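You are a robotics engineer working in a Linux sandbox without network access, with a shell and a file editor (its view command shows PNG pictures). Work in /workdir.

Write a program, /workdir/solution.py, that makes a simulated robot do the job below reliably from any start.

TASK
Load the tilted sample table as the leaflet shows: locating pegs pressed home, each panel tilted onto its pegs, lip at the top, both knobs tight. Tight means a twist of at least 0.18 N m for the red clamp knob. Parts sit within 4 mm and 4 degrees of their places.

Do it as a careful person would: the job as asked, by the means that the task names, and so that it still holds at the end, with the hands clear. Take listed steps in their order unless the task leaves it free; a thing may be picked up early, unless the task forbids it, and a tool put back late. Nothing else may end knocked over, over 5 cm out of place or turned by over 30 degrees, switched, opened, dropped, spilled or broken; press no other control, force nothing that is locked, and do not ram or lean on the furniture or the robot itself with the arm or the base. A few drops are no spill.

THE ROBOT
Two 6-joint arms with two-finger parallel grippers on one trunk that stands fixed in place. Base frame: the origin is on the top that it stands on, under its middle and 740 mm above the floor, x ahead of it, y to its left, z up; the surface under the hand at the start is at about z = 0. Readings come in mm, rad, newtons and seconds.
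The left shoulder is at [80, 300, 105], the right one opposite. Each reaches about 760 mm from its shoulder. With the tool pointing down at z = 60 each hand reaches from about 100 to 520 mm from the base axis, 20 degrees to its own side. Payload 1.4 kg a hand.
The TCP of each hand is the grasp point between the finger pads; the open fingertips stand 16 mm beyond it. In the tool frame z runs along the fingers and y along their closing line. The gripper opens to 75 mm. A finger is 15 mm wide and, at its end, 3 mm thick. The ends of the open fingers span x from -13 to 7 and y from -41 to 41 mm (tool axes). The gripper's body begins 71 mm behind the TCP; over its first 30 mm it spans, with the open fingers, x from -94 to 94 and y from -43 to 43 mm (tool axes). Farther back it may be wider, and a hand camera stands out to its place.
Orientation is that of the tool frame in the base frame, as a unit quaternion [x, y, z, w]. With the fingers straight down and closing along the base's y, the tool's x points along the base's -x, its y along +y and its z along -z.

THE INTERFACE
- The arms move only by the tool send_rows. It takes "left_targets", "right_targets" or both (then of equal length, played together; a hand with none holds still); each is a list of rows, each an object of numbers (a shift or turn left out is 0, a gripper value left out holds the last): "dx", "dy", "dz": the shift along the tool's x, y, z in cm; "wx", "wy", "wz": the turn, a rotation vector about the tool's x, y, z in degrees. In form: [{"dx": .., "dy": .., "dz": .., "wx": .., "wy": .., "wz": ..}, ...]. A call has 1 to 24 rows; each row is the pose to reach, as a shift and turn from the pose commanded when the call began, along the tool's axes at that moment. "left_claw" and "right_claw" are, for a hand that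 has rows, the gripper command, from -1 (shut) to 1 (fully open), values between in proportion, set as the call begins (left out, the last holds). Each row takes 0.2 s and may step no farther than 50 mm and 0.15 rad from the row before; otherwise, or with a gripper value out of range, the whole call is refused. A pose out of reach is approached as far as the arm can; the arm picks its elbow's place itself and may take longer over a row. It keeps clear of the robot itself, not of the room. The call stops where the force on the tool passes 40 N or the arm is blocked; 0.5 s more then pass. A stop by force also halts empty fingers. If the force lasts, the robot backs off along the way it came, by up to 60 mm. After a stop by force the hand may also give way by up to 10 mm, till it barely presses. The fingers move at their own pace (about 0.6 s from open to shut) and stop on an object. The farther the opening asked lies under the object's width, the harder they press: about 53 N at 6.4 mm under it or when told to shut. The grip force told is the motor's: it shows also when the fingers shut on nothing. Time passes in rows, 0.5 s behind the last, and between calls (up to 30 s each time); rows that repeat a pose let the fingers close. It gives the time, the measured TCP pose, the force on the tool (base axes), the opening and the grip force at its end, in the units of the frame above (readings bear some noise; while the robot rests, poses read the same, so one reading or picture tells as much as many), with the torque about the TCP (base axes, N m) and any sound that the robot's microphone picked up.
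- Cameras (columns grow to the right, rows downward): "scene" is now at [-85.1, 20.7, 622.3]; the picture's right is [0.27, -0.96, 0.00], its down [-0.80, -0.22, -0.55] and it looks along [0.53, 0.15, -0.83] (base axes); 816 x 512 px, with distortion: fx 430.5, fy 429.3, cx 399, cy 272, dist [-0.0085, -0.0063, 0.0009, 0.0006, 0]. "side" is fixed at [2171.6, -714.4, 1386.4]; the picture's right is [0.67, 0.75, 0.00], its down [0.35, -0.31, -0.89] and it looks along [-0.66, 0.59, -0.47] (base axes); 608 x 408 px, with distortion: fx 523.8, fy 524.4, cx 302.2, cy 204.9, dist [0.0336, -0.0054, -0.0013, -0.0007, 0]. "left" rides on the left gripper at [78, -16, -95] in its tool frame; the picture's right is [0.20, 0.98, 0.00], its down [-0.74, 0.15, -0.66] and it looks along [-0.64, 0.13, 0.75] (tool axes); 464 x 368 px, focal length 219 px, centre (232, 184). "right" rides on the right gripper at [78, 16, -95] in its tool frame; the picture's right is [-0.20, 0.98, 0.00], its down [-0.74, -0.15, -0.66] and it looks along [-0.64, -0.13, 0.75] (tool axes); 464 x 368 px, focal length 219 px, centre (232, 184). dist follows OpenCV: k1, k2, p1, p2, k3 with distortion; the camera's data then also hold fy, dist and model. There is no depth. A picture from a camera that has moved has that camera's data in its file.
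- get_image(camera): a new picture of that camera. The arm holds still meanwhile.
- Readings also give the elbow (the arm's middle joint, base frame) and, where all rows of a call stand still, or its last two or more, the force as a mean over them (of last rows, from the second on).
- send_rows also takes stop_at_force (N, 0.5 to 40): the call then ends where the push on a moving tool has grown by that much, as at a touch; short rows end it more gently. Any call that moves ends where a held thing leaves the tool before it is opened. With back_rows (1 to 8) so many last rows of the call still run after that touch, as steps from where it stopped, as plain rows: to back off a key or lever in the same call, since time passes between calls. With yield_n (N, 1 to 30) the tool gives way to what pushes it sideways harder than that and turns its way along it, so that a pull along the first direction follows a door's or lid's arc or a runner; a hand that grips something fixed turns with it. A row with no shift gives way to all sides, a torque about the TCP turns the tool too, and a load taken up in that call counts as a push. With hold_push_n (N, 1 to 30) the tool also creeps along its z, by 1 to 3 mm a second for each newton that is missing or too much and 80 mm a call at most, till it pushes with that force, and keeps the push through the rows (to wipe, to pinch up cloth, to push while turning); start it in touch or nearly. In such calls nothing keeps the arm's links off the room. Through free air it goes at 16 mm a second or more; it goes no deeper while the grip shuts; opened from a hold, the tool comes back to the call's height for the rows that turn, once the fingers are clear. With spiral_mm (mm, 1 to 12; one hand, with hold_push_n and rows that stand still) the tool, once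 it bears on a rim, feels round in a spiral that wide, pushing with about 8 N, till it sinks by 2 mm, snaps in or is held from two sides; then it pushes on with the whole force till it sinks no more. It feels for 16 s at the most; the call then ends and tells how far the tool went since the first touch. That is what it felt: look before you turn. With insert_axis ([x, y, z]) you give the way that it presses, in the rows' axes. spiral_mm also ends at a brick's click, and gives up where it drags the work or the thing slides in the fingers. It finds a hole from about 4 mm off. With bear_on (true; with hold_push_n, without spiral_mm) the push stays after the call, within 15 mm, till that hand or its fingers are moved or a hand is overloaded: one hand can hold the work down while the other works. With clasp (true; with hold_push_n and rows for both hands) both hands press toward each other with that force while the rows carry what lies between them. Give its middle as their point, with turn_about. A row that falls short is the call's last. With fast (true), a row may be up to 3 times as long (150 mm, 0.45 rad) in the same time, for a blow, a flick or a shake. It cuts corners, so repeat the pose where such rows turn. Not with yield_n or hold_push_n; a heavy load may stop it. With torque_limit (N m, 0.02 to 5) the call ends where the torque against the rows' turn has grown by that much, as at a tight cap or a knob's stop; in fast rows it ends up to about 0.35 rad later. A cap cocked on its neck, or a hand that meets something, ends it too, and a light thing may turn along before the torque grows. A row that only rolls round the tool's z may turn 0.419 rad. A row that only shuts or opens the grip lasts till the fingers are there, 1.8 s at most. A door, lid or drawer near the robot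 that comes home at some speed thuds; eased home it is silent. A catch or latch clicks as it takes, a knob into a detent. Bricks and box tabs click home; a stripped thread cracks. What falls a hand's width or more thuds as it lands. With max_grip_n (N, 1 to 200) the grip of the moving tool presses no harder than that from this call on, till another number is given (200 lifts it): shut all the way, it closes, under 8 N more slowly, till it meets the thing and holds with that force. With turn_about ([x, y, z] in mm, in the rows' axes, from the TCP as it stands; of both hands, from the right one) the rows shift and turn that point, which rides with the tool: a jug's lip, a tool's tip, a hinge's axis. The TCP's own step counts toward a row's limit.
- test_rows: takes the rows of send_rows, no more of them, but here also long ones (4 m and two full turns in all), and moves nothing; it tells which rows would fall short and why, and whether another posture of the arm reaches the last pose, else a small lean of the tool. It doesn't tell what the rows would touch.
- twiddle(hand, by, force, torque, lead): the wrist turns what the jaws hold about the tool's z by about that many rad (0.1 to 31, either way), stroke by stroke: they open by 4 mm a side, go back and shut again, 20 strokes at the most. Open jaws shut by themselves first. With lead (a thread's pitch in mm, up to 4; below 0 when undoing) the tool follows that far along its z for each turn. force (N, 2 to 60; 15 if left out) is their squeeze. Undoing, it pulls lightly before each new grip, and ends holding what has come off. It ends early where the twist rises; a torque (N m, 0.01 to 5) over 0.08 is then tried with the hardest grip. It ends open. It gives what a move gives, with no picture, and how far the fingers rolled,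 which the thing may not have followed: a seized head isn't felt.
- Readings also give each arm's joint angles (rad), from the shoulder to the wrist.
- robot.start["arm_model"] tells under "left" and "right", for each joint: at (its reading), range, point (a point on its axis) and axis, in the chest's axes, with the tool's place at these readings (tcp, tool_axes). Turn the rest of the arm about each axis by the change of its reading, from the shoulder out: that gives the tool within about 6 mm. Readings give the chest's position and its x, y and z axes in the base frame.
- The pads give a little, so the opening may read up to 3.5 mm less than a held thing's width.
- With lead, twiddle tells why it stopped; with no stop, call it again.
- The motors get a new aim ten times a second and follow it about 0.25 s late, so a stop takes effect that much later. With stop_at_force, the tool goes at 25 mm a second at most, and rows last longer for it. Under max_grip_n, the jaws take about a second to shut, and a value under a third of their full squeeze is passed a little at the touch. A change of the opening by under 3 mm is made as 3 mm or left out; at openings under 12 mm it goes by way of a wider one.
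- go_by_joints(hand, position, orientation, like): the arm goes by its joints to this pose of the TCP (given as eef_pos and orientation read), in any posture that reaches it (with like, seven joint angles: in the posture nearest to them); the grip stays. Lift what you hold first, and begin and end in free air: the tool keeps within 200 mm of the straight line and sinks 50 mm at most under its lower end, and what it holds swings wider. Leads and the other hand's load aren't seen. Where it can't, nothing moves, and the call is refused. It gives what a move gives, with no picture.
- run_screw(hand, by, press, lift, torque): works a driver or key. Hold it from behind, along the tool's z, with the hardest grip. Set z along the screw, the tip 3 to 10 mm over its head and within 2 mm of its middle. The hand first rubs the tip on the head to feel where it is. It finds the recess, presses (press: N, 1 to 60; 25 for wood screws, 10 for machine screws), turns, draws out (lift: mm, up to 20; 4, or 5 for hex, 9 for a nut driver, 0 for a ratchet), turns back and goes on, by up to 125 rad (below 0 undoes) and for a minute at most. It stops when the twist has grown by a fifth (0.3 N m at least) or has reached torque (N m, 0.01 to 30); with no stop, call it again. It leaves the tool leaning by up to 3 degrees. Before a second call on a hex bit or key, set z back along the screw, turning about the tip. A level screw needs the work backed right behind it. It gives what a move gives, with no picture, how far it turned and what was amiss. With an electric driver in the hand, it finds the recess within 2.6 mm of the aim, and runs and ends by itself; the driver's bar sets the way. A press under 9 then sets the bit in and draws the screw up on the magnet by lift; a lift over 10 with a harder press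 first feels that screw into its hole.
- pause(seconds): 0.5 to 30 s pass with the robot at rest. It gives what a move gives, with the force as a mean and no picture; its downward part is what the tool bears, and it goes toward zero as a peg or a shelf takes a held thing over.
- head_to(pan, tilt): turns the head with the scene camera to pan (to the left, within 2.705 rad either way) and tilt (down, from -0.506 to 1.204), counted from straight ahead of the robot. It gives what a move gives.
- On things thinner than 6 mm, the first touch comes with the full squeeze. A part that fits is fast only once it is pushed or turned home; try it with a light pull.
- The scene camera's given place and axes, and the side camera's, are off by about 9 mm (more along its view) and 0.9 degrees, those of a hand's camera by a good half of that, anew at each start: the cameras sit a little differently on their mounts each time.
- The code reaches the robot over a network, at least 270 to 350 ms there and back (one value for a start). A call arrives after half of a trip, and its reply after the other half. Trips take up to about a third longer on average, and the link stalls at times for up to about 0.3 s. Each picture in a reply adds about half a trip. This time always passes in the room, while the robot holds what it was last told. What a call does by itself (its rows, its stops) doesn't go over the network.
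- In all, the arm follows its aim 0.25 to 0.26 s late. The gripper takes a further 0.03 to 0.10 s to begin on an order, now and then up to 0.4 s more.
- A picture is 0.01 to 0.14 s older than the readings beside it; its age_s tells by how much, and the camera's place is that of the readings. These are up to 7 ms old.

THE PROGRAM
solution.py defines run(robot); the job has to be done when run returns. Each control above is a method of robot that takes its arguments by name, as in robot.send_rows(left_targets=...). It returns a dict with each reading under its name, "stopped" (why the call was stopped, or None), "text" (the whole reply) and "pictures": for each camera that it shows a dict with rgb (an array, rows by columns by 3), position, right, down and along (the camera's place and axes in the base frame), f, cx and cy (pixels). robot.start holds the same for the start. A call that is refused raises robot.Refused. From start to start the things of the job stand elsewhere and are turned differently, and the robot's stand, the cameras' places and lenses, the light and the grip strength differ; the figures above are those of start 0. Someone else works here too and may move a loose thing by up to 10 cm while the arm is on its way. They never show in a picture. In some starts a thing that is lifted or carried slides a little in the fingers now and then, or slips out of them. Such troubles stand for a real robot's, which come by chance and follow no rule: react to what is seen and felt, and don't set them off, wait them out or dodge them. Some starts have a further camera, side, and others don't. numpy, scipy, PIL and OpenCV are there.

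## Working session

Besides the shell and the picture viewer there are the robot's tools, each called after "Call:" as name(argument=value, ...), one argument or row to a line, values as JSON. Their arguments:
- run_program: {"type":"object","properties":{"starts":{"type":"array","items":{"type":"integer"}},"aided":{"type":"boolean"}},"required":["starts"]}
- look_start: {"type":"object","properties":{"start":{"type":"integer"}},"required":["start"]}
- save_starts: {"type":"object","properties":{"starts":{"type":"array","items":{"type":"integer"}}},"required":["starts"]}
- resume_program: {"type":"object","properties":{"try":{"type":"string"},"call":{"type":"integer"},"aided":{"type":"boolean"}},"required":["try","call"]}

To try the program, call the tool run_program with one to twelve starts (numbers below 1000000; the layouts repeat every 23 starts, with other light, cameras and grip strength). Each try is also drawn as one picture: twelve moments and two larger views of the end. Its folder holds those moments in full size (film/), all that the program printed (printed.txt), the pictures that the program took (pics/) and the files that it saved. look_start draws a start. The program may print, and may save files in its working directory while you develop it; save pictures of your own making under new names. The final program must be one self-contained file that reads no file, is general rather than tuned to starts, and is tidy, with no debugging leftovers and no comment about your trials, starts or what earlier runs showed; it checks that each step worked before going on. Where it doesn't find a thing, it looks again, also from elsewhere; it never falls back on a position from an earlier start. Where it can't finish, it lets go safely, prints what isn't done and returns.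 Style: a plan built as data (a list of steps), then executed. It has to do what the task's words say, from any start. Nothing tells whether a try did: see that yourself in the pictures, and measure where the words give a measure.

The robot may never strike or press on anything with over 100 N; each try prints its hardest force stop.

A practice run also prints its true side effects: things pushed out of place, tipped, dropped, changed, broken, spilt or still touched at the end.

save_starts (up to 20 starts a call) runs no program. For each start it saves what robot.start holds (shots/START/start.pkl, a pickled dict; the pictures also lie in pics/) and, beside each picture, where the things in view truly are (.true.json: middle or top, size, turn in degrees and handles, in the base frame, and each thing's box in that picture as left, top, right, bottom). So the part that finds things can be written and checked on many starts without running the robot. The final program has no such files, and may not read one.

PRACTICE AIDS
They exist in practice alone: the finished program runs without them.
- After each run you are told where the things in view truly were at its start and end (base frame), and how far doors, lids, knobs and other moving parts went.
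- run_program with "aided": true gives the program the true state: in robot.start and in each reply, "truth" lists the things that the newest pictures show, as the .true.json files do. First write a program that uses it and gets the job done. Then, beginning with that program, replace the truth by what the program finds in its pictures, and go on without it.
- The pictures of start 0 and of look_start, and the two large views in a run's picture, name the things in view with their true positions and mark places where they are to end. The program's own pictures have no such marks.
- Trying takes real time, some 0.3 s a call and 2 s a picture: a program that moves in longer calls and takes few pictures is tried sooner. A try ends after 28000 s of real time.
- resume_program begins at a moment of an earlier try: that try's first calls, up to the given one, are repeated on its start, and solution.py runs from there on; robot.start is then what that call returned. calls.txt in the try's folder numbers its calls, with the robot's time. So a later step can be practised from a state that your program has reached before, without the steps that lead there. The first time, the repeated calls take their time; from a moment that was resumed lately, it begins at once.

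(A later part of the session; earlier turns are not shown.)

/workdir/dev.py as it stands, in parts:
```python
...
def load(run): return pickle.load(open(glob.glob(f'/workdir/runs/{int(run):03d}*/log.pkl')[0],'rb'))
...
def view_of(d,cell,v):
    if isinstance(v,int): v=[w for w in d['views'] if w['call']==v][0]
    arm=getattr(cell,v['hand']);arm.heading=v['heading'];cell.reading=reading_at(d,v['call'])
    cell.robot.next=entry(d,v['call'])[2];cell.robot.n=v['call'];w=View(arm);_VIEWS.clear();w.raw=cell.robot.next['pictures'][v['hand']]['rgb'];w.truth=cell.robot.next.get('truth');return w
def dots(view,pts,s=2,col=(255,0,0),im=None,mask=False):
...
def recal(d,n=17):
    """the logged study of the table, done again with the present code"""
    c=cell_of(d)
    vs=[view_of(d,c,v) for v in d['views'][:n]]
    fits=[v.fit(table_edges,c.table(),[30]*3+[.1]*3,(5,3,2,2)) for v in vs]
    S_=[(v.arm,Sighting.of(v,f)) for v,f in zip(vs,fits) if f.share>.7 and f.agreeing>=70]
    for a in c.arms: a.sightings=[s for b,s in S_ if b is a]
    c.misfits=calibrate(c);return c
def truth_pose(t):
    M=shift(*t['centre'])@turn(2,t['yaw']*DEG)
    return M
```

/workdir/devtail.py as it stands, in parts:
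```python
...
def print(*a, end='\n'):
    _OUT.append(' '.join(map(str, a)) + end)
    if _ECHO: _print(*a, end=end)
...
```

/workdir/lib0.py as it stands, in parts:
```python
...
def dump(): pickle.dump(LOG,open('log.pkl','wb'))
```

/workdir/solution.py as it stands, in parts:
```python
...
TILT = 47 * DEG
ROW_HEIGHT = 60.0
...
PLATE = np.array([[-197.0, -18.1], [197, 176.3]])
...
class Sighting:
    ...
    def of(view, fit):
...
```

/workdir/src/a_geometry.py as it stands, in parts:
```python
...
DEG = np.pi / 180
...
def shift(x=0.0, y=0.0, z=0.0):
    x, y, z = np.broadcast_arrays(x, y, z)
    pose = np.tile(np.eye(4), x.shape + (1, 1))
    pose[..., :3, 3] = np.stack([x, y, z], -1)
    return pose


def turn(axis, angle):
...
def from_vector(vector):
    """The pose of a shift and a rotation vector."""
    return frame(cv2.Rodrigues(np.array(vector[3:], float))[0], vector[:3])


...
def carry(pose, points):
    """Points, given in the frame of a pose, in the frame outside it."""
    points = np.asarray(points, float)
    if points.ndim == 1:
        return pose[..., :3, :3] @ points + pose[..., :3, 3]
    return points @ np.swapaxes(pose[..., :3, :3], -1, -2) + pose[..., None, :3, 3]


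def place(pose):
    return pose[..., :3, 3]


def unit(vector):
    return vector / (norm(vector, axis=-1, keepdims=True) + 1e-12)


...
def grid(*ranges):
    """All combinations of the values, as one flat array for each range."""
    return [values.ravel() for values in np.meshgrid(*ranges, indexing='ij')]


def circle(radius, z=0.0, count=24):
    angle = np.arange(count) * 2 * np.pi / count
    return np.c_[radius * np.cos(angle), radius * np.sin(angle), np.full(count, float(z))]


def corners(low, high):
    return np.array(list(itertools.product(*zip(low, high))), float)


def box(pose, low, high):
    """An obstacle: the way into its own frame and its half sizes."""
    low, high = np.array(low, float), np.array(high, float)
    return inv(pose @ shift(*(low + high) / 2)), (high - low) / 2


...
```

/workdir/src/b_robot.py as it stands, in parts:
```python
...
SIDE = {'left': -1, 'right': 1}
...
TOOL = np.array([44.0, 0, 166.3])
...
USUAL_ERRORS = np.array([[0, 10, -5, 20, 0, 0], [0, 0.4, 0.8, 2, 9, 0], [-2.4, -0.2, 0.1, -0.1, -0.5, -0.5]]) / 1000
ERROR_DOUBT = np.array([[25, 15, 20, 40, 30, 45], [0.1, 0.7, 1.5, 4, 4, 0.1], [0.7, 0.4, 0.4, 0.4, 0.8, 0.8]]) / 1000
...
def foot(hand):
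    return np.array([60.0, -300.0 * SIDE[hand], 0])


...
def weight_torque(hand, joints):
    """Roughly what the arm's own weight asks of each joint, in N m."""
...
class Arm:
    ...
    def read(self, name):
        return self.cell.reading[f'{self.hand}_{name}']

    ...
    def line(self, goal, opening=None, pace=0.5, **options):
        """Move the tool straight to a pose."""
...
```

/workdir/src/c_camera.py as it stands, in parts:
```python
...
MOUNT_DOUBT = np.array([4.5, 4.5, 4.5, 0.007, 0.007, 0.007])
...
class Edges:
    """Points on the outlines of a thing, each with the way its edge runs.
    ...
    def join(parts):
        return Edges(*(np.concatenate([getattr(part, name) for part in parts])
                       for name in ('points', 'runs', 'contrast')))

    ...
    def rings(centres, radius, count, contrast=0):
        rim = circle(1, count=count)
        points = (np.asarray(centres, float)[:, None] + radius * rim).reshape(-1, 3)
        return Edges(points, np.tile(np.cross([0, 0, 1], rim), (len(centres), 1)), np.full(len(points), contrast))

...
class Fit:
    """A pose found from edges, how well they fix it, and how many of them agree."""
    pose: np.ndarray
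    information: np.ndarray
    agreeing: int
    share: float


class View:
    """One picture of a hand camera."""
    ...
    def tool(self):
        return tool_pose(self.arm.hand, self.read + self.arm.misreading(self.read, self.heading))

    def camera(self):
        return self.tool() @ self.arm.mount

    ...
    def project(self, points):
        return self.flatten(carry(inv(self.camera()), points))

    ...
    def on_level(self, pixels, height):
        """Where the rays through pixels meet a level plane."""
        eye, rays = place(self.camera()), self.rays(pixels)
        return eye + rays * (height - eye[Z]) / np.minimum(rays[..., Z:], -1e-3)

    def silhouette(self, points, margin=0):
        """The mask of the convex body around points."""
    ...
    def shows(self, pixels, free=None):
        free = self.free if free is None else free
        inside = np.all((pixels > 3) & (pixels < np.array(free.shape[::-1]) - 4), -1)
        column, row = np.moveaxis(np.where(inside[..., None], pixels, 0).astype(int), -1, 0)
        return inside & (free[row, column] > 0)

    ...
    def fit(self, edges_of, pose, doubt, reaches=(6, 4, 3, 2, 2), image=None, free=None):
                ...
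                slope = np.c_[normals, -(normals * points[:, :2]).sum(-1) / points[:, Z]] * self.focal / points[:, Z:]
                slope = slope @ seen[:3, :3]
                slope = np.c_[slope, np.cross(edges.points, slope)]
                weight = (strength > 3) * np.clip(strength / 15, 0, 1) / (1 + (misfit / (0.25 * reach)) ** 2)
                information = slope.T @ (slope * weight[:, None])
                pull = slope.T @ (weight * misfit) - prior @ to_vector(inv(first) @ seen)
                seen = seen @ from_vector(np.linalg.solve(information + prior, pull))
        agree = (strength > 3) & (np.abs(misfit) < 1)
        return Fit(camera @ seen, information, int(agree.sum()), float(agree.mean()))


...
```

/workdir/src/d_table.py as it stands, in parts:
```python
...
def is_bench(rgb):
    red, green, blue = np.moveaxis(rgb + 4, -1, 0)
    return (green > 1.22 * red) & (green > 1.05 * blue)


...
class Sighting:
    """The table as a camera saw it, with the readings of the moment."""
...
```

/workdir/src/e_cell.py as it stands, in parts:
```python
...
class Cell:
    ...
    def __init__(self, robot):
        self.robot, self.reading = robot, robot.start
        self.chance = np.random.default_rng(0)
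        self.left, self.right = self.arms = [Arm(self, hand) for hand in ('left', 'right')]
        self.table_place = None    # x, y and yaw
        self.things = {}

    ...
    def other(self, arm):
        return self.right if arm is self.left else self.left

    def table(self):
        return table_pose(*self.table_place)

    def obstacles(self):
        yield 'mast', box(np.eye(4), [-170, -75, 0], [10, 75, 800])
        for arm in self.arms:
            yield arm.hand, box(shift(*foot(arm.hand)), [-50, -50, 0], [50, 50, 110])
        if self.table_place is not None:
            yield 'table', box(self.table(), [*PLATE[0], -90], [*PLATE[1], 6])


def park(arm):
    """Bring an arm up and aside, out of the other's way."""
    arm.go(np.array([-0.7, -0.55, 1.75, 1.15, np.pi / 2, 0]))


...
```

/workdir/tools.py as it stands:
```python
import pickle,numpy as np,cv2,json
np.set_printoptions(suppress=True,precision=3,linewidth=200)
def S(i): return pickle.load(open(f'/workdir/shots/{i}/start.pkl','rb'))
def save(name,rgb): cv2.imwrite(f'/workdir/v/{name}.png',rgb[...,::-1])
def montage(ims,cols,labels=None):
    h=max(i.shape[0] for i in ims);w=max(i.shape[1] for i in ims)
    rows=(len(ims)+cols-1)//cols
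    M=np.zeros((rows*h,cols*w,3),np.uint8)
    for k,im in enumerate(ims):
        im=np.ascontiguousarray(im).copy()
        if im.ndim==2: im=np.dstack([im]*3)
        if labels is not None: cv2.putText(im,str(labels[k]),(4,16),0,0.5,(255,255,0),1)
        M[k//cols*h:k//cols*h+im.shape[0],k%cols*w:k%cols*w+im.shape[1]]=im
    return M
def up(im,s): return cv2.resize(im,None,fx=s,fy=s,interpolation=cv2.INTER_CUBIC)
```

View /workdir/v/m.png

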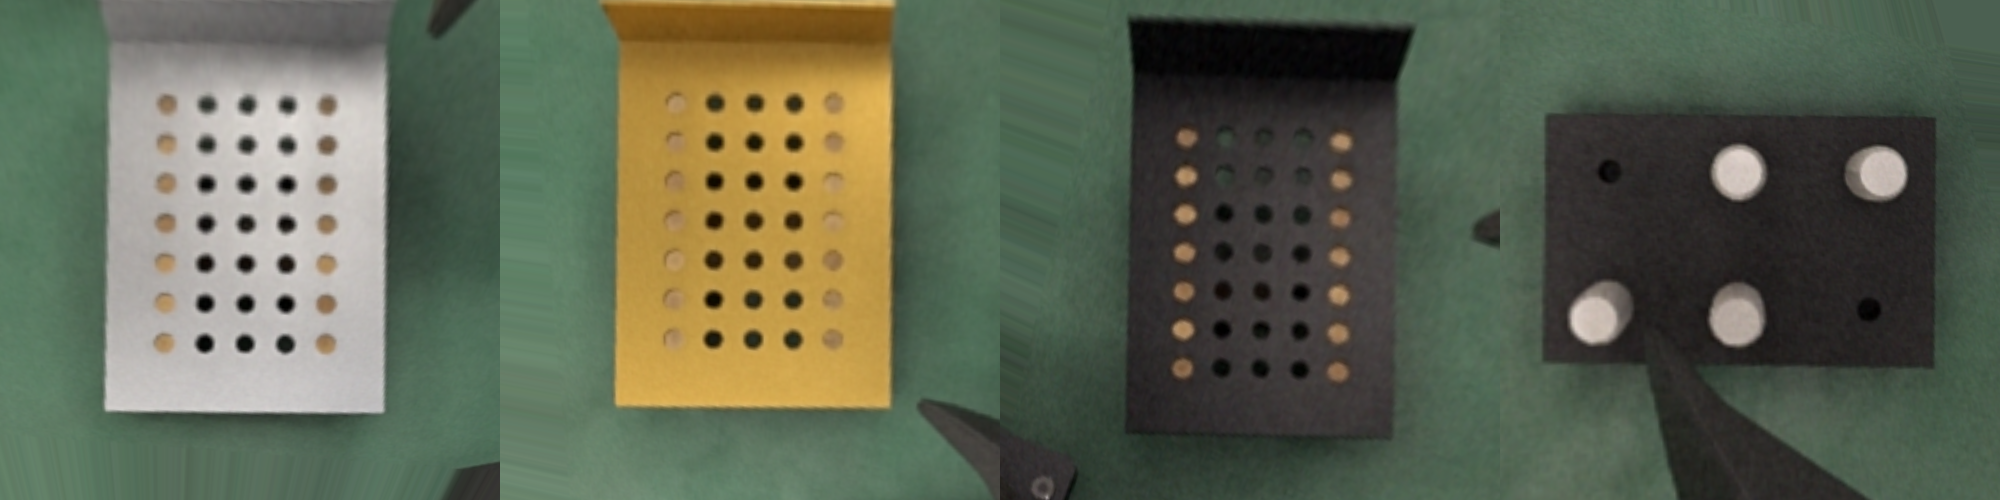

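```bash
cd /workdir && cat > src/d_things.py <<'E'
# ---------------------------------------------------------------- the loose things
# A panel's frame lies on the middle of its sheet, with y toward the lip; the block's on the
# middle of its top. A peg's lies under its head and a knob's under its flange, with z up the axis.

PANEL = np.array([55.0, 75.0])
SHEET, LIP, REST_HEIGHT = 2.0, 20.0, 30.0
PANEL_HOLES = np.c_[tuple(grid(np.arange(-2, 3) * 16.0, np.arange(-3, 4) * 16.0, [0.0]))]
BLOCK, BLOCK_HEIGHT = np.array([78.0, 50.0]), 20.0
BLOCK_HOLES = np.c_[tuple(grid([-52.0, 0, 52], [-27.0, 27], [0.0]))]
HEAD_RADIUS, HEAD, PIN_RADIUS, PIN = 10.0, 24.0, 3.5, 14.0
CAP_RADIUS, CAP_FOOT, KNOB, FLANGE_RADIUS = 15.0, 10.0, 26.0, 20.0
PANELS = ('gold', 'black', 'silver')
HEAD_BODY = np.vstack([circle(HEAD_RADIUS), circle(HEAD_RADIUS, HEAD - 2), circle(HEAD_RADIUS - 2, HEAD)])
PIN_BODY = np.vstack([circle(PIN_RADIUS, 0, 8), circle(PIN_RADIUS, -PIN, 8)])
CAP_BODY = np.vstack([circle(CAP_RADIUS, CAP_FOOT), circle(CAP_RADIUS, KNOB - 1), circle(CAP_RADIUS - 1, KNOB)])
FLAT_DOUBT = [20, 20, 5, 0.02, 0.02, 0.2]
BOXES = {'peg': [([-10, -10, 0], [10, 10, HEAD]), ([-4, -4, -PIN], [4, 4, 0])],
         'knob': [([-14, -14, 0], [14, 14, KNOB]), ([-19, -19, 0], [19, 19, 4])],
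         'block': [([*-BLOCK, -BLOCK_HEIGHT], [*BLOCK, 0])],
         **{name: [([*-PANEL, -SHEET], [*PANEL, 0]), ([-PANEL[X], PANEL[Y] - SHEET, 0], [*PANEL, LIP])] for name in PANELS}}
REST_BOX = ([-45, -55, -SHEET - REST_HEIGHT], [45, 55, -SHEET])


@dataclass(eq=False)
class Thing:
    kind: str
    pose: np.ndarray
    fit: Fit = None

    def body(self):
        return carry(self.pose, np.vstack([corners(*part) for part in BOXES[self.kind]]))

    def middle(self):
        return carry(self.pose, [0, 0, {'peg': HEAD / 2, 'knob': KNOB - 8}.get(self.kind, 0)])

    def upright(self):
        return self.pose[Z, Z] > 0.7


def contour(body, contrast=0, count=48):
    """The edges of a convex body, as a function of the eye's place."""
    def edges(eye):
        back = unit(eye - body.mean(0))
        across = unit(np.cross(back, [0.3, 0.5, 0.8]))
        rays = body - eye
        flat = rays @ np.c_[across, np.cross(back, across)] / -(rays @ back)[:, None]
        ring = cv2.convexHull(flat.astype(np.float32), returnPoints=False).ravel()
        ring = np.r_[ring, ring[0]]
        along = np.r_[0, np.cumsum(norm(np.diff(flat[ring], axis=0), axis=-1))]
        at = (np.arange(count) + 0.5) * along[-1] / count
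        points = np.c_[tuple(np.interp(at, along, column) for column in body[ring].T)]
        return Edges(points, unit(np.diff(body[ring], axis=0))[np.searchsorted(along, at) - 1], np.full(count, contrast))
    return edges


def panel_outline(eye):
    (x, y), inner = PANEL, PANEL[Y] - SHEET
    top, low = (y if eye[Z] > LIP else inner), (0 if eye[Y] > -y else -SHEET)
    parts = [Edges.line([-x, -y, low], [x, -y, low], 20)]
    for side in (-1, 1):
        z = -SHEET if side * eye[X] > x else 0
        parts += [Edges.line([side * x, -y, z], [side * x, inner, z], 24), Edges.line([side * x, y, 0], [side * x, y, LIP], 4)]
    parts.append(Edges.line([x, top, LIP], [-x, top, LIP], 20))
    foot_y, foot_z = (inner, 0) if eye[Y] < y else (y, -SHEET)
    return Edges.join(parts + [Edges.line([x, foot_y, foot_z], [-x, foot_y, foot_z], 14)])


def panel_edges(eye):
    return Edges.join([panel_outline(eye), Edges.rings(PANEL_HOLES, 4.0, 8)])


block_outline = contour(corners(*BOXES['block'][0]), 0, 100)


def block_edges(eye):
    return Edges.join([block_outline(eye), Edges.rings(BLOCK_HOLES, 4.0, 8, 1)])


def colours(view):
    """Masks of the bench and of what is dark, pale, gold or red against it."""
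    bench = is_bench(view.rgb)
    sample = view.rgb[bench & (view.free > 0)]
    shade = np.median(sample, 0) if len(sample) > 500 else np.array([80.0, 125, 95])
    red, green, blue = np.moveaxis(view.rgb + 3, -1, 0)
    is_red = (red > 1.6 * green) & (red > 1.35 * blue) & (blue > 0.62 * green) & (red > 0.7 * shade[0])
    gold = (green > 1.45 * blue) & (red > 1.05 * green) & ~is_red
    plain = ~(bench | gold | is_red)
    return {'bench': bench, 'gold': gold, 'knob': is_red,
            'black': ~bench & (green < 0.75 * shade[1]) & ~is_red, 'silver': plain & (red > 1.35 * shade[0])}


def spot_slab(view, mask, free, height, half):
    """Level poses at which a rectangle fills the mask, the best first."""
    cell, eye = 3.0, place(view.camera())
    xs, ys = (eye[axis] + np.arange(-480, 480, cell) for axis in (X, Y))
    pixels = view.project(np.dstack([*np.meshgrid(xs, ys), np.full((len(ys), len(xs)), height)]))
    shown = view.shows(pixels, free) & (view.rays(pixels)[..., Z] < 0)
    votes = (2 * view.sample(mask.astype(np.float32), pixels) - 1) * shown
    offsets = np.dstack(np.meshgrid(*[np.arange(-37, 38) * cell] * 2))
    scores, yaws = [], np.arange(0, np.pi, 5 * DEG)
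    for yaw in yaws:
        beyond = (np.abs(offsets @ turn(Z, yaw)[:2, :2]) - half).max(-1)
        inside, around = beyond < -1, (beyond > 3) & (beyond < 16)
        scores.append(cv2.filter2D(votes.astype(np.float32), -1, 0.65 * inside / inside.sum() - 0.35 * around / around.sum(),
                                   borderType=cv2.BORDER_CONSTANT))
    best, which = np.max(scores, 0), np.argmax(scores, 0)
    for _ in range(3):
        row, column = np.unravel_index(best.argmax(), best.shape)
        if best[row, column] < 0.4:
            return
        yield shift(xs[column], ys[row], height) @ turn(Z, yaws[which[row, column]])
        cv2.circle(best, (int(column), int(row)), 25, -1, -1)


def fit_panel(view, pose, free, doubt=FLAT_DOUBT):
    rough = view.fit(panel_outline, pose, np.minimum(doubt, [99, 99, 2, 0.01, 0.01, 9]), (8, 5, 3), free=free)
    return view.fit(panel_edges, rough.pose, doubt, (4, 3, 2, 2), free=free)


def find_panel(view, kind, masks, free):
    for height in (REST_HEIGHT + SHEET, SHEET):
        for pose in spot_slab(view, masks[kind], free, height, PANEL):
            fits = [fit_panel(view, pose @ turn(Z, angle), free) for angle in (0, np.pi)]
            fit = max(fits, key=lambda each: each.agreeing + 10 * each.pose[X, Y])
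            if fit.agreeing > 140 and fit.share > 0.6:
                return [Thing(kind, fit.pose, fit)]
    return []


def find_block(view, masks, free):
    for pose in spot_slab(view, masks['black'], free, BLOCK_HEIGHT, BLOCK):
        rough = view.fit(block_outline, pose, [20, 20, 2, 0.01, 0.01, 0.2], (8, 5, 3), free=free)
        fit = view.fit(block_edges, rough.pose, FLAT_DOUBT, (4, 3, 2, 2), free=free)
        if fit.agreeing > 50 and fit.share > 0.55:
            return [Thing('block', fit.pose, fit)]
    return []


def round_blobs(view, mask, free, height, radius):
    """The middles of the patches of a mask that are as thick as a round thing on the bench would be."""
    mask = cv2.morphologyEx(mask.astype(np.uint8), cv2.MORPH_CLOSE, np.ones((3, 3))) & free
    depth = cv2.GaussianBlur(cv2.distanceTransform(mask, cv2.DIST_L2, 5), (0, 0), 1.5)
    rows, columns = np.nonzero((depth > 2.5) & (depth == cv2.dilate(depth, np.ones((7, 7)))))
    found = []
    for pixel in sorted(zip(columns, rows), key=lambda pixel: -depth[pixel[::-1]]):
        point = view.on_level(pixel, height)
        distance = carry(inv(view.camera()), point)[Z]
        size = (depth[pixel[::-1]] + 1) * distance / view.focal / radius
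        if distance < 480 and 0.6 < size < 1.6 and all(norm(point - other) > 1.7 * radius for _, other in found):
            found.append((np.array(pixel, float), point))
    return found


def overlap(view, body, mask, free):
    """How well a body's silhouette fits a mask: 1 where it is filled and nothing lies around it."""
    inside, around = view.silhouette(body), view.silhouette(body, 4)
    around = (around - inside) & free
    return (mask[(inside & free) > 0].sum() / max(inside.sum(), 1)
            - mask[around > 0].sum() / max(around.sum(), 1))


def find_knobs(view, masks, free):
    redness = view.rgb[..., 0] - view.rgb[..., 1]
    knobs = []
    for _, point in round_blobs(view, masks['knob'], free, KNOB - 8, CAP_RADIUS):
        fit = view.fit(contour(CAP_BODY, -1), shift(*point[:2]), [20, 20, 2, 1e-3, 1e-3, 1e-3], image=redness, free=free)
        if fit.agreeing > 26 and overlap(view, carry(fit.pose, CAP_BODY), masks['knob'], free) > 0.55:
            knobs.append(Thing('knob', fit.pose, fit))
    return knobs


def lying(point, heading):
    """A peg on its side, with the middle of its head at a point and the head toward a heading."""
    return shift(*point) @ turn(Z, heading) @ turn(Y, np.pi / 2) @ shift(z=-HEAD / 2)


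def find_pegs(view, masks, free, block):
    pale, redness, pegs = masks['silver'], view.rgb[..., 0], []
    holes = [] if block is None else carry(block.pose, BLOCK_HOLES)
    for pixel, point in round_blobs(view, pale, free, HEAD_RADIUS, HEAD_RADIUS):
        raised = view.on_level(pixel, BLOCK_HEIGHT + HEAD / 2)
        if any(norm((raised - hole)[:2]) < 14 for hole in holes):
            fit = view.fit(contour(HEAD_BODY, -1), shift(*raised[:2], BLOCK_HEIGHT), [20, 20, 2, 1e-3, 1e-3, 1e-3],
                           image=redness, free=free)
        else:
            poses = [lying(point, heading) for heading in np.arange(0, np.pi, 12 * DEG)]
            pose = max(poses, key=lambda each: overlap(view, carry(each, HEAD_BODY), pale, free))
            fits = [view.fit(contour(HEAD_BODY, -1), lying(point, np.arctan2(*pose[1::-1, Z]) + angle),
                             [2, 20, 20, 0.3, 1e-3, 1e-3], image=redness, free=free) for angle in (0, np.pi)]
            fit = max(fits, key=lambda each: pin_evidence(view, each.pose, masks) + 0.5 * each.share)
        peg = Thing('peg', fit.pose, fit)
        if (fit.agreeing > 26 and overlap(view, carry(fit.pose, HEAD_BODY), pale, free) > 0.45
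                and all(norm(peg.middle() - other.middle()) > 15 for other in pegs)):
            pegs.append(peg)
    return pegs


def pin_evidence(view, pose, masks):
    """The share of the pin's place that differs from the bench, where the head does not hide it."""
    shown = view.silhouette(carry(pose, PIN_BODY)) & (1 - view.silhouette(carry(pose, HEAD_BODY), 1))
    around = view.silhouette(carry(pose, PIN_BODY), 5) & (1 - view.silhouette(carry(pose, HEAD_BODY), 2)) & (1 - shown)
    if not shown.any() or not around.any():
        return 0.3
    difference = norm(view.rgb[shown > 0] - np.median(view.rgb[around > 0], 0), axis=-1)
    return (np.clip(difference / 50, 0, 1).sum() + 0.3 * 6) / (shown.sum() + 6)


def find_things(view):
    """All that lies on the bench in a view, and the part of the view that was searched."""
    cell, masks = view.arm.cell, colours(view)
    free = view.free.copy()
    for name, (inward, half) in cell.fixtures():
        free &= 1 - view.silhouette(carry(inv(inward), corners(-half, half)), 3)
    found = [thing for kind in PANELS if kind not in cell.loaded for thing in find_panel(view, kind, masks, free)]
    rest = free.copy()
    for thing in found:
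        rest &= 1 - view.silhouette(thing.body(), 2)
    found += find_block(view, masks, rest & (1 - cv2.dilate(masks['silver'].astype(np.uint8), np.ones((3, 3)))))
    knobs = find_knobs(view, masks, rest)
    for knob in knobs:
        rest &= 1 - view.silhouette(carry(knob.pose, np.vstack([CAP_BODY, circle(FLANGE_RADIUS, 2)])), 1)
    block = next((thing for thing in found + cell.things if thing.kind == 'block'), None)
    return found + knobs + find_pegs(view, masks, rest, block), free


E
python3 - <<'E'
s=open('src/e_cell.py').read()
a=s.index("    def obstacles(self)");b=s.index("def park(")
s=s[:a]+'''    def fixtures(self):
        yield 'mast', box(np.eye(4), [-170, -75, 0], [10, 75, 800])
        for arm in self.arms:
            yield arm.hand, box(shift(*foot(arm.hand)), [-50, -50, 0], [50, 50, 110])
        if self.table_place is not None:
            yield 'table', box(self.table(), [*PLATE[0], -12], [*PLATE[1], 6])
            level = self.table() @ turn(X, -TILT)
            for side in (-1, 1):
                yield 'table', box(level, [side * 165 - 28, -35, -ROW_HEIGHT], [side * 165 + 28, 150, 10 - ROW_HEIGHT])
                yield 'table', box(self.table(), [side * 165 - 12, 0, -60], [side * 165 + 12, 150, 0])

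    def obstacles(self):
        yield from self.fixtures()
        for thing in self.things:
            for part in BOXES[thing.kind]:
                yield thing, box(thing.pose, *part)


'''+s[b:]
s=s.replace("self.things = {}","self.things, self.loaded = [], []")
open('src/e_cell.py','w').write(s)
E
cat > det.py <<'E'
from dev import *
import time
def peg_truth(t):
    return np.array(t['centre'])
def draw_things(v,things,s=2):
    im=dots(v,np.zeros((0,3)),s=s)
    for t in things:
        eye=place(inv(t.pose)@v.camera())
        P={'peg':lambda e:np.vstack([contour(HEAD_BODY)(e).points,contour(PIN_BODY,0,16)(e).points]),'knob':lambda e:contour(CAP_BODY)(e).points,'block':lambda e:block_edges(e).points}.get(t.kind,lambda e:panel_edges(e).points)(eye)
        im=dots(v,carry(t.pose,P),s=s,im=im,col={'knob':(0,255,255),'block':(255,255,0)}.get(t.kind,(255,0,0) if t.kind=='peg' else (255,0,255)))
    return im
def centre(t): return carry(t.pose,[0,0,{'peg':5,'knob':13,'block':-10}.get(t.kind,9)])
def match_truth(t,truth):
    c=[x for x in truth if {'peg':'locating','knob':'knob','block':'block'}.get(t.kind,t.kind) in x['name']]
    if not c: return None
    x=min(c,key=lambda x:norm(np.array(x['centre'])-centre(t)))
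    return x if norm(np.array(x['centre'])-centre(t))<30 else None
if __name__=='__main__':
  for r in sys.argv[1:]:
    d=pickle.load(open(f'runs/014_start{r}/log.pkl','rb'));c=recal(d);c.things=[];c.loaded=[];ims=[];t0=time.time();seen=set();out=''
    allt={}
    for k in range(17,27):
        v=view_of(d,c,d['views'][k]);th,free=find_things(v)
        for x in v.truth: allt[str(x['centre'])]=x
        for t in th:
            x=match_truth(t,v.truth)
            if x is None: out+=f' FALSE {k} {t.kind} {centre(t).round()}'
            else:
                seen.add(str(x['centre']))
                if t.kind=='block': c.things=[t]
                if t.kind=='peg' and not t.upright():
                    e=(np.arctan2(t.pose[1,2],t.pose[0,2])/DEG-x['yaw']+90)%180-90;out+=f' p{k}:{e:.0f}'
                if t.kind in PANELS and abs((np.arctan2(t.pose[1,0],t.pose[0,0])/DEG-x['yaw']+180)%360-180)>5: out+=f' FLIP {k} {t.kind}'
        ims.append(draw_things(v,th,1)[:260])
    print(r,round(time.time()-t0,1),out,'MISSED',[(x['name'],x['centre']) for k,x in allt.items() if k not in seen and not any(w in x['name'] for w in('rest','carton','leaflet'))])
    save(f'd{r}',montage(ims,4))
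E
python3 det.py 2 5 8 12 14 16 19 22
```

```text
2 11.4  p19:1 p19:3 p20:2 p20:2 p20:-1 p20:5 p21:5 FALSE 23 peg [ 876. -425.   10.] MISSED []
5 11.4  FLIP 17 silver FALSE 18 peg [690. 448.  10.] p19:1 p19:2 p20:3 p20:1 FALSE 21 black [ 520. -105.   37.] p21:2 p21:2 p21:2 p24:1 p26:1 FALSE 26 peg [ 722. -431.   10.] MISSED []
8 10.9  FALSE 18 peg [710. 441.  10.] p19:-2 p19:-0 p19:-7 p20:-2 p21:9 p24:-1 p24:88 p24:0 p25:-1 p25:88 p25:-2 FALSE 26 peg [ 701. -520.   11.] MISSED []
12 11.2  FALSE 18 peg [738. 302.  10.] p19:-3 p20:90 p20:-1 p21:-85 p21:-2 p21:-1 p23:-0 p24:-0 p25:-1 MISSED []
14 12.5  FALSE 17 peg [688. 511.  10.] p19:3 p20:0 p20:-1 p21:1 p21:-1 p23:1 p24:0 p24:1 MISSED [('silver sample panel', [222.0, 279.0, 41.0])]
16 11.5  FALSE 18 peg [728. 411.  10.] p21:-0 FALSE 22 peg [  64. -649.   10.] p24:-1 p24:0 FLIP 25 black p25:-1 MISSED []
19 14.4  p19:-1 p19:-1 p20:-3 p21:-2 p21:4 p24:-2 FALSE 25 block [ 582. -122.   23.] p25:-1 MISSED []
22 12.8  FALSE 17 peg [699. 323.  10.] FALSE 18 peg [ 215. 1027.   10.] p19:-1 p19:-0 p20:-1 p20:0 p21:-1 FALSE 26 peg [ 660. -644.   10.] MISSED []
```

```bash
cd /workdir && python3 - <<'E'
from tools import *
g=lambda r,k:cv2.imread(f'v/d{r}.png')[(k-17)//4*260:(k-17)//4*260+260,(k-17)%4*464:(k-17)%4*464+464,::-1]
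L=[(5,17),(5,21),(8,24),(12,20),(12,21),(14,17),(16,25),(19,25),(2,23),(5,18),(8,19),(22,18)]
save('m',montage([g(*x) for x in L],4,L))
E
```

```text
(no output)
```

View /workdir/v/m.png

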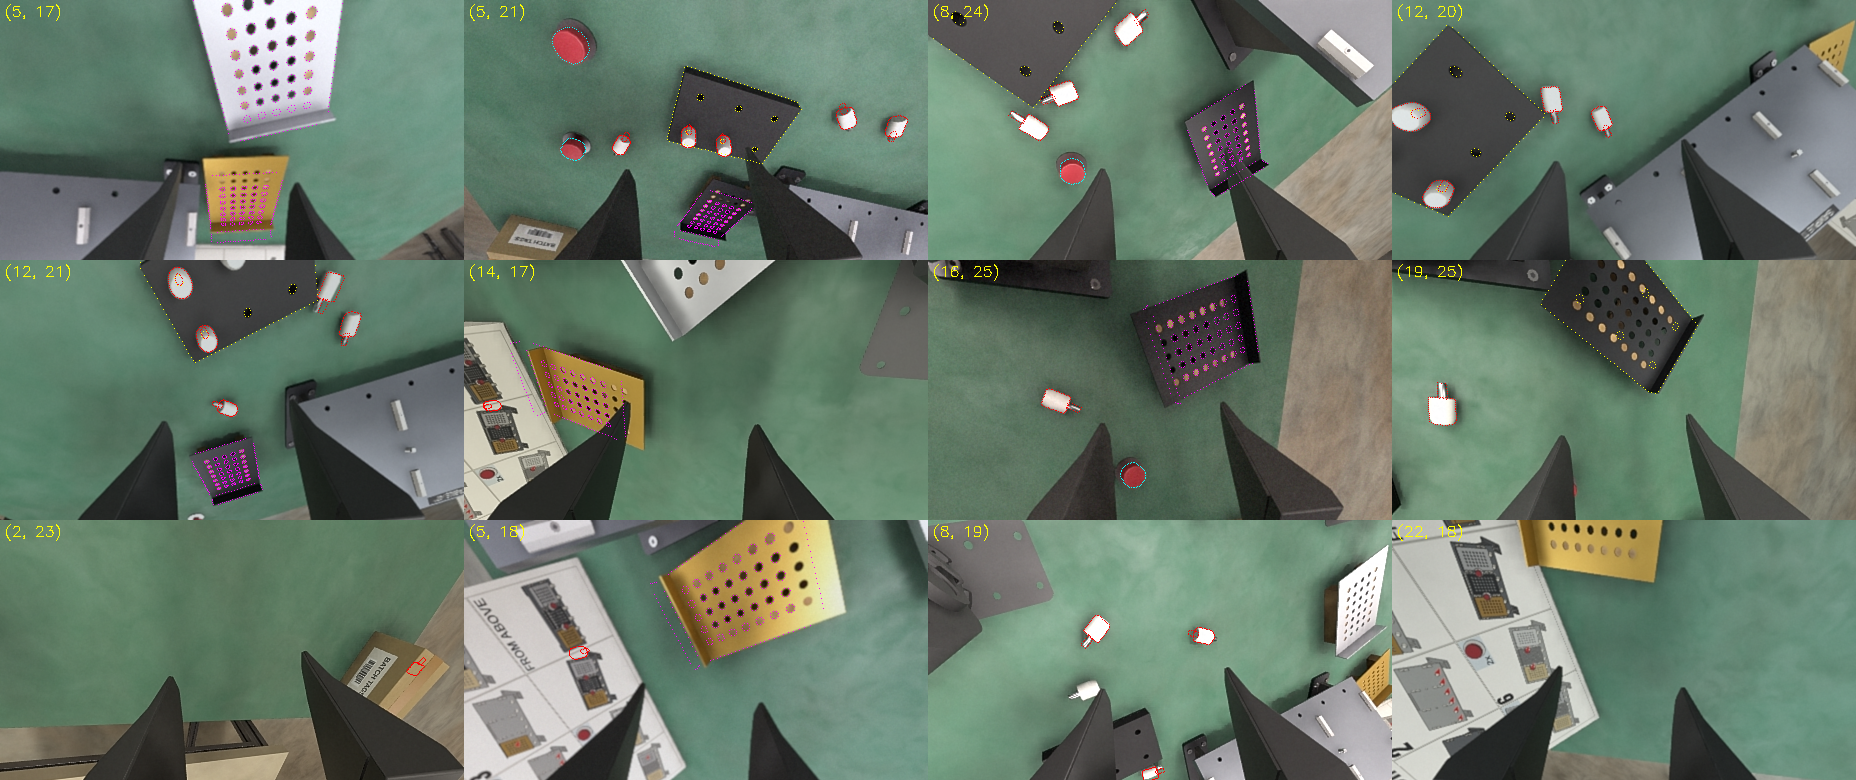

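```bash
cd /workdir && python3 - <<'E'
s=open('src/c_camera.py').read()
s=s.replace('''    share: float

''','''    share: float
    support: float = 0.0    # the agreeing edges, counted by their strength

''',1).replace("int(agree.sum()), float(agree.mean()))","int(agree.sum()), float(agree.mean()),\n                   float((np.clip(strength / 12, 0, 1) / (1 + (misfit / 0.6) ** 2)).sum()))")
open('src/c_camera.py','w').write(s)
s=open('src/d_things.py').read()
a=s.index("def fit_panel(");b=s.index("def find_block(")
s=s[:a]+'''def fit_panel(view, pose, free, doubt=FLAT_DOUBT):
    """Fit a panel, minding that its holes also match when taken a row off."""
    best = view.fit(panel_edges, pose, doubt, (7, 5, 3, 2), free=free)
    for _ in range(3):
        rivals = [view.fit(panel_edges, best.pose @ shift(*step), doubt, (3, 2), free=free)
                  for step in ((0, 16), (0, -16), (16, 0), (-16, 0))]
        rival = max(rivals, key=lambda fit: fit.support)
        if rival.support <= best.support:
            break
        best = rival
    return view.fit(panel_edges, best.pose, doubt, (2, 2), free=free)


def find_panel(view, kind, masks, free):
    for height in (REST_HEIGHT + SHEET, SHEET):
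        for pose in spot_slab(view, masks[kind], free, height, PANEL):
            rough = view.fit(panel_outline, pose @ turn(Z, np.pi * (pose[X, Y] < 0)), [20, 20, 1, 0.005, 0.005, 0.1], (8, 5), free=free)
            fit = fit_panel(view, rough.pose, free)
            turned = view.fit(panel_edges, fit.pose @ turn(Z, np.pi), FLAT_DOUBT, (2, 2), free=free)
            fit = turned if turned.support > fit.support + 8 else fit
            if fit.agreeing > 140 and fit.share > 0.65 and abs(fit.pose[Z, 3] - height) < 14:
                return [Thing(kind, fit.pose, fit)]
    return []


'''+s[b:]
s=s.replace('''        if fit.agreeing > 50 and fit.share > 0.55:
''','''        top = view.silhouette(carry(fit.pose, corners([-60, -40, 0], [60, 40, 0]))) & free
        if fit.agreeing > 50 and fit.share > 0.55 and masks['gold'][top > 0].sum() < 0.01 * top.sum():
''')
s=s.replace('''def find_knobs(''','''def stands_out(view, body, ground, free):
    """Whether most of what lies around a body is ground."""
    around = (view.silhouette(body, 12) - view.silhouette(body, 4)) & free
    return ground[around > 0].sum() > 0.5 * around.sum()


def find_knobs(''')
s=s.replace('''        if fit.agreeing > 26 and overlap(view, carry(fit.pose, CAP_BODY), masks['knob'], free) > 0.55:
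''','''        cap = carry(fit.pose, np.vstack([CAP_BODY, circle(FLANGE_RADIUS)]))
        if (fit.agreeing > 26 and overlap(view, carry(fit.pose, CAP_BODY), masks['knob'], free) > 0.55
                and stands_out(view, cap, masks['bench'] | masks['black'], free)):
''')
s=s.replace('''        if (fit.agreeing > 26 and overlap(view, carry(fit.pose, HEAD_BODY), pale, free) > 0.45
''','''        head = carry(fit.pose, HEAD_BODY)
        if (fit.agreeing > 26 and overlap(view, head, pale, free) > 0.45
                and stands_out(view, head, masks['black' if peg.upright() else 'bench'] | masks['bench'], free)
''')
open('src/d_things.py','w').write(s)
E
python3 det.py 2 5 8 12 14 16 19 22 | sed 's/ p[0-9]*:-\?[0-9]\b//g'
```

```text
2 13.7  MISSED []
5 14.1  MISSED []
8 13.6  p24:88 MISSED []
12 13.4  p20:90 p21:-85 MISSED []
14 14.5  MISSED [('silver sample panel', [222.0, 279.0, 41.0])]
16 15.2  MISSED []
19 15.9  MISSED []
22 15.8  MISSED []
```

```bash
cd /workdir && cat > collect.py <<'E'
from det import *
out={}
for r in (2,5,8,14,16,19,22,12):
    d=pickle.load(open(f'runs/014_start{r}/log.pkl','rb'));c=recal(d);c.things=[];c.loaded=[];rows=[]
    for a in c.arms:
        for s in a.sightings: rows.append((a.hand,'table',s.read,s.heading,s.seen,s.weights,None))
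    for k in range(0,27):
        v=view_of(d,c,d['views'][k]);th,free=find_things(v)
        for t in th:
            x=match_truth(t,v.truth)
            if x is None or t.kind in('peg','knob'): continue
            f=v.fit(block_edges if t.kind=='block' else panel_edges,t.pose,[30]*3+[.1]*3,(2,2,2),free=free)
            s=Sighting.of(v,f);M=truth_pose(x);M[2,3]=20 if t.kind=='block' else 32
            if (inv(M)@t.pose)[0,0]<0: M=M@turn(2,np.pi)
            rows.append((v.arm.hand,t.kind,s.read,s.heading,s.seen,s.weights,M))
    out[r]=(rows,{a.hand:a.told_mount for a in c.arms},c.table_place);print(r,len(rows))
pickle.dump(out,open('sight.pkl','wb'))
E
python3 collect.py; cat > model.py <<'E'
from dev import *
D_=pickle.load(open('sight.pkl','rb'))
scale = np.r_[ERROR_DOUBT.ravel(), MOUNT_DOUBT]
EX=['bx','by','bz','brx','bry','sx','l1','l2','l2x','l3','a2x','a3x','a4x','a3z','a5','f','y2','y4','t5x','t5y']
SD=np.array([5,5,5,.01,.01,5,5,5,5,5,.01,.01,.01,.01,.02,.01,5,5,5,5])
def fk2(hand,q,e):
    side=SIDE[hand];q=q.T;e=dict(zip(EX,e))
    M=shift(*foot(hand)+[e['bx'],e['by'],e['bz']])@turn(0,e['brx'])@turn(1,e['bry'])@turn(Z,side*q[0])@shift(20+e['sx'],e['y2'],105)@turn(0,e['a2x'])@turn(Y,q[1])
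    M=M@shift(z=264+e['l1'])@turn(0,e['a3x'])@turn(2,e['a3z'])@turn(Y,q[2])@shift(-60+e['l2x'],e['y4'],245+e['l2'])@turn(0,e['a4x'])@turn(Y,q[3])
    return M@shift(z=74+e['l3'])@turn(X,side*(q[4]-np.pi/2))@shift(e['t5x'],e['t5y'],0)@turn(Y,e['a5'])@turn(Z,side*q[5])@shift(*TOOL),e['f']
def fit(r,use,truth=True,tilt=TILT,h=ROW_HEIGHT,show=False):
    rows,told,tp=D_[r];mask=np.array([n in use for n in EX])*SD;idx=np.flatnonzero(mask)
    kinds=sorted({w[1] for w in rows if w[1]!='table'});base={w[1]:w[6] for w in rows}
    P={}
    for hand in SIDE:
        R=[w for w in rows if w[0]==hand];P[hand]=[np.array([w[i] for w in R]) for i in (2,3,4,5)]+[[w[1] for w in R]];P[hand].append(weight_torque(hand,P[hand][0]))
    def res(x):
        T={'table':shift(x[0],x[1],h)@turn(2,x[2]-np.pi/2)@turn(0,tilt)};n=3;pri=[]
        for k in kinds:
            T[k]=base[k]@shift(x[n],x[n+1])@turn(2,x[n+2]*.01);pri+=list(x[n:n+3]/[.35,.35,.55]*(1 if truth else .01));n+=3
        out=[]
        for hand,own in zip(SIDE,x[n:].reshape(2,-1)):
            er=USUAL_ERRORS+(own[:18]*scale[:18]).reshape(3,6);mount=told[hand]@from_vector(own[18:24]*scale[18:]);e=np.zeros(len(EX));e[idx]=own[24:]*SD[idx]
            read,heading,seen,W,kk,tq=P[hand];tool,f=fk2(hand,read+er[0]+er[1]*tq+er[2]*heading,e);seen=seen.copy();seen[:,2,3]*=1+f
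            off=inv(tool@mount@seen)@np.array([T[k] for k in kk]);off=np.einsum('nij,nj->ni',W,np.c_[place(off),Rotation.from_matrix(off[:,:3,:3]).as_rotvec()])
            out.append((off/(1+(off**2).sum(-1,keepdims=True)/60)**.4).ravel())
        return np.r_[np.concatenate(out),x[n:],pri]
    n=3+3*len(kinds)
    s=least_squares(res,np.r_[tp,np.zeros(n-3+2*(24+len(idx)))],x_scale=np.r_[1,1,.01,np.ones(n-3+2*(24+len(idx)))],max_nfev=12)
    if show: print(r,round(2*s.cost),s.x[:3].round(3).tolist(),s.x[3:n].round(0).tolist() if not truth else '',(s.x[n:].reshape(2,-1)[:,24:]*SD[idx]*np.where(SD[idx]<1,1000,1)).round(1).tolist())
    return 2*s.cost
if __name__=='__main__':
  for use in ([],['bx','by','bz'],['brx','bry'],['l1','l2','l3','sx','l2x'],['a2x','a3x','a4x','a3z','a5'],['f'],['y2','y4','t5x','t5y']):
    print(use,[round(fit(r,use)) for r in D_])
E
time python3 model.py
```

```text
2 31
5 34
8 31
14 24
16 31
19 30
22 32
12 37
[] [641, 768, 480, 463, 411, 797, 762, 359]
['bx', 'by', 'bz'] [186, 265, 255, 164, 239, 212, 350, 325]
['brx', 'bry'] [618, 757, 350, 426, 355, 766, 686, 299]
['l1', 'l2', 'l3', 'sx', 'l2x'] [473, 679, 438, 385, 331, 659, 633, 342]
['a2x', 'a3x', 'a4x', 'a3z', 'a5'] [576, 731, 438, 392, 393, 741, 734, 344]
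['f'] [641, 762, 471, 462, 406, 794, 743, 355]
['y2', 'y4', 't5x', 't5y'] [536, 728, 446, 423, 355, 790, 730, 344]
real	0m36.324s
user	1m5.805s
sys	0m0.183s
```

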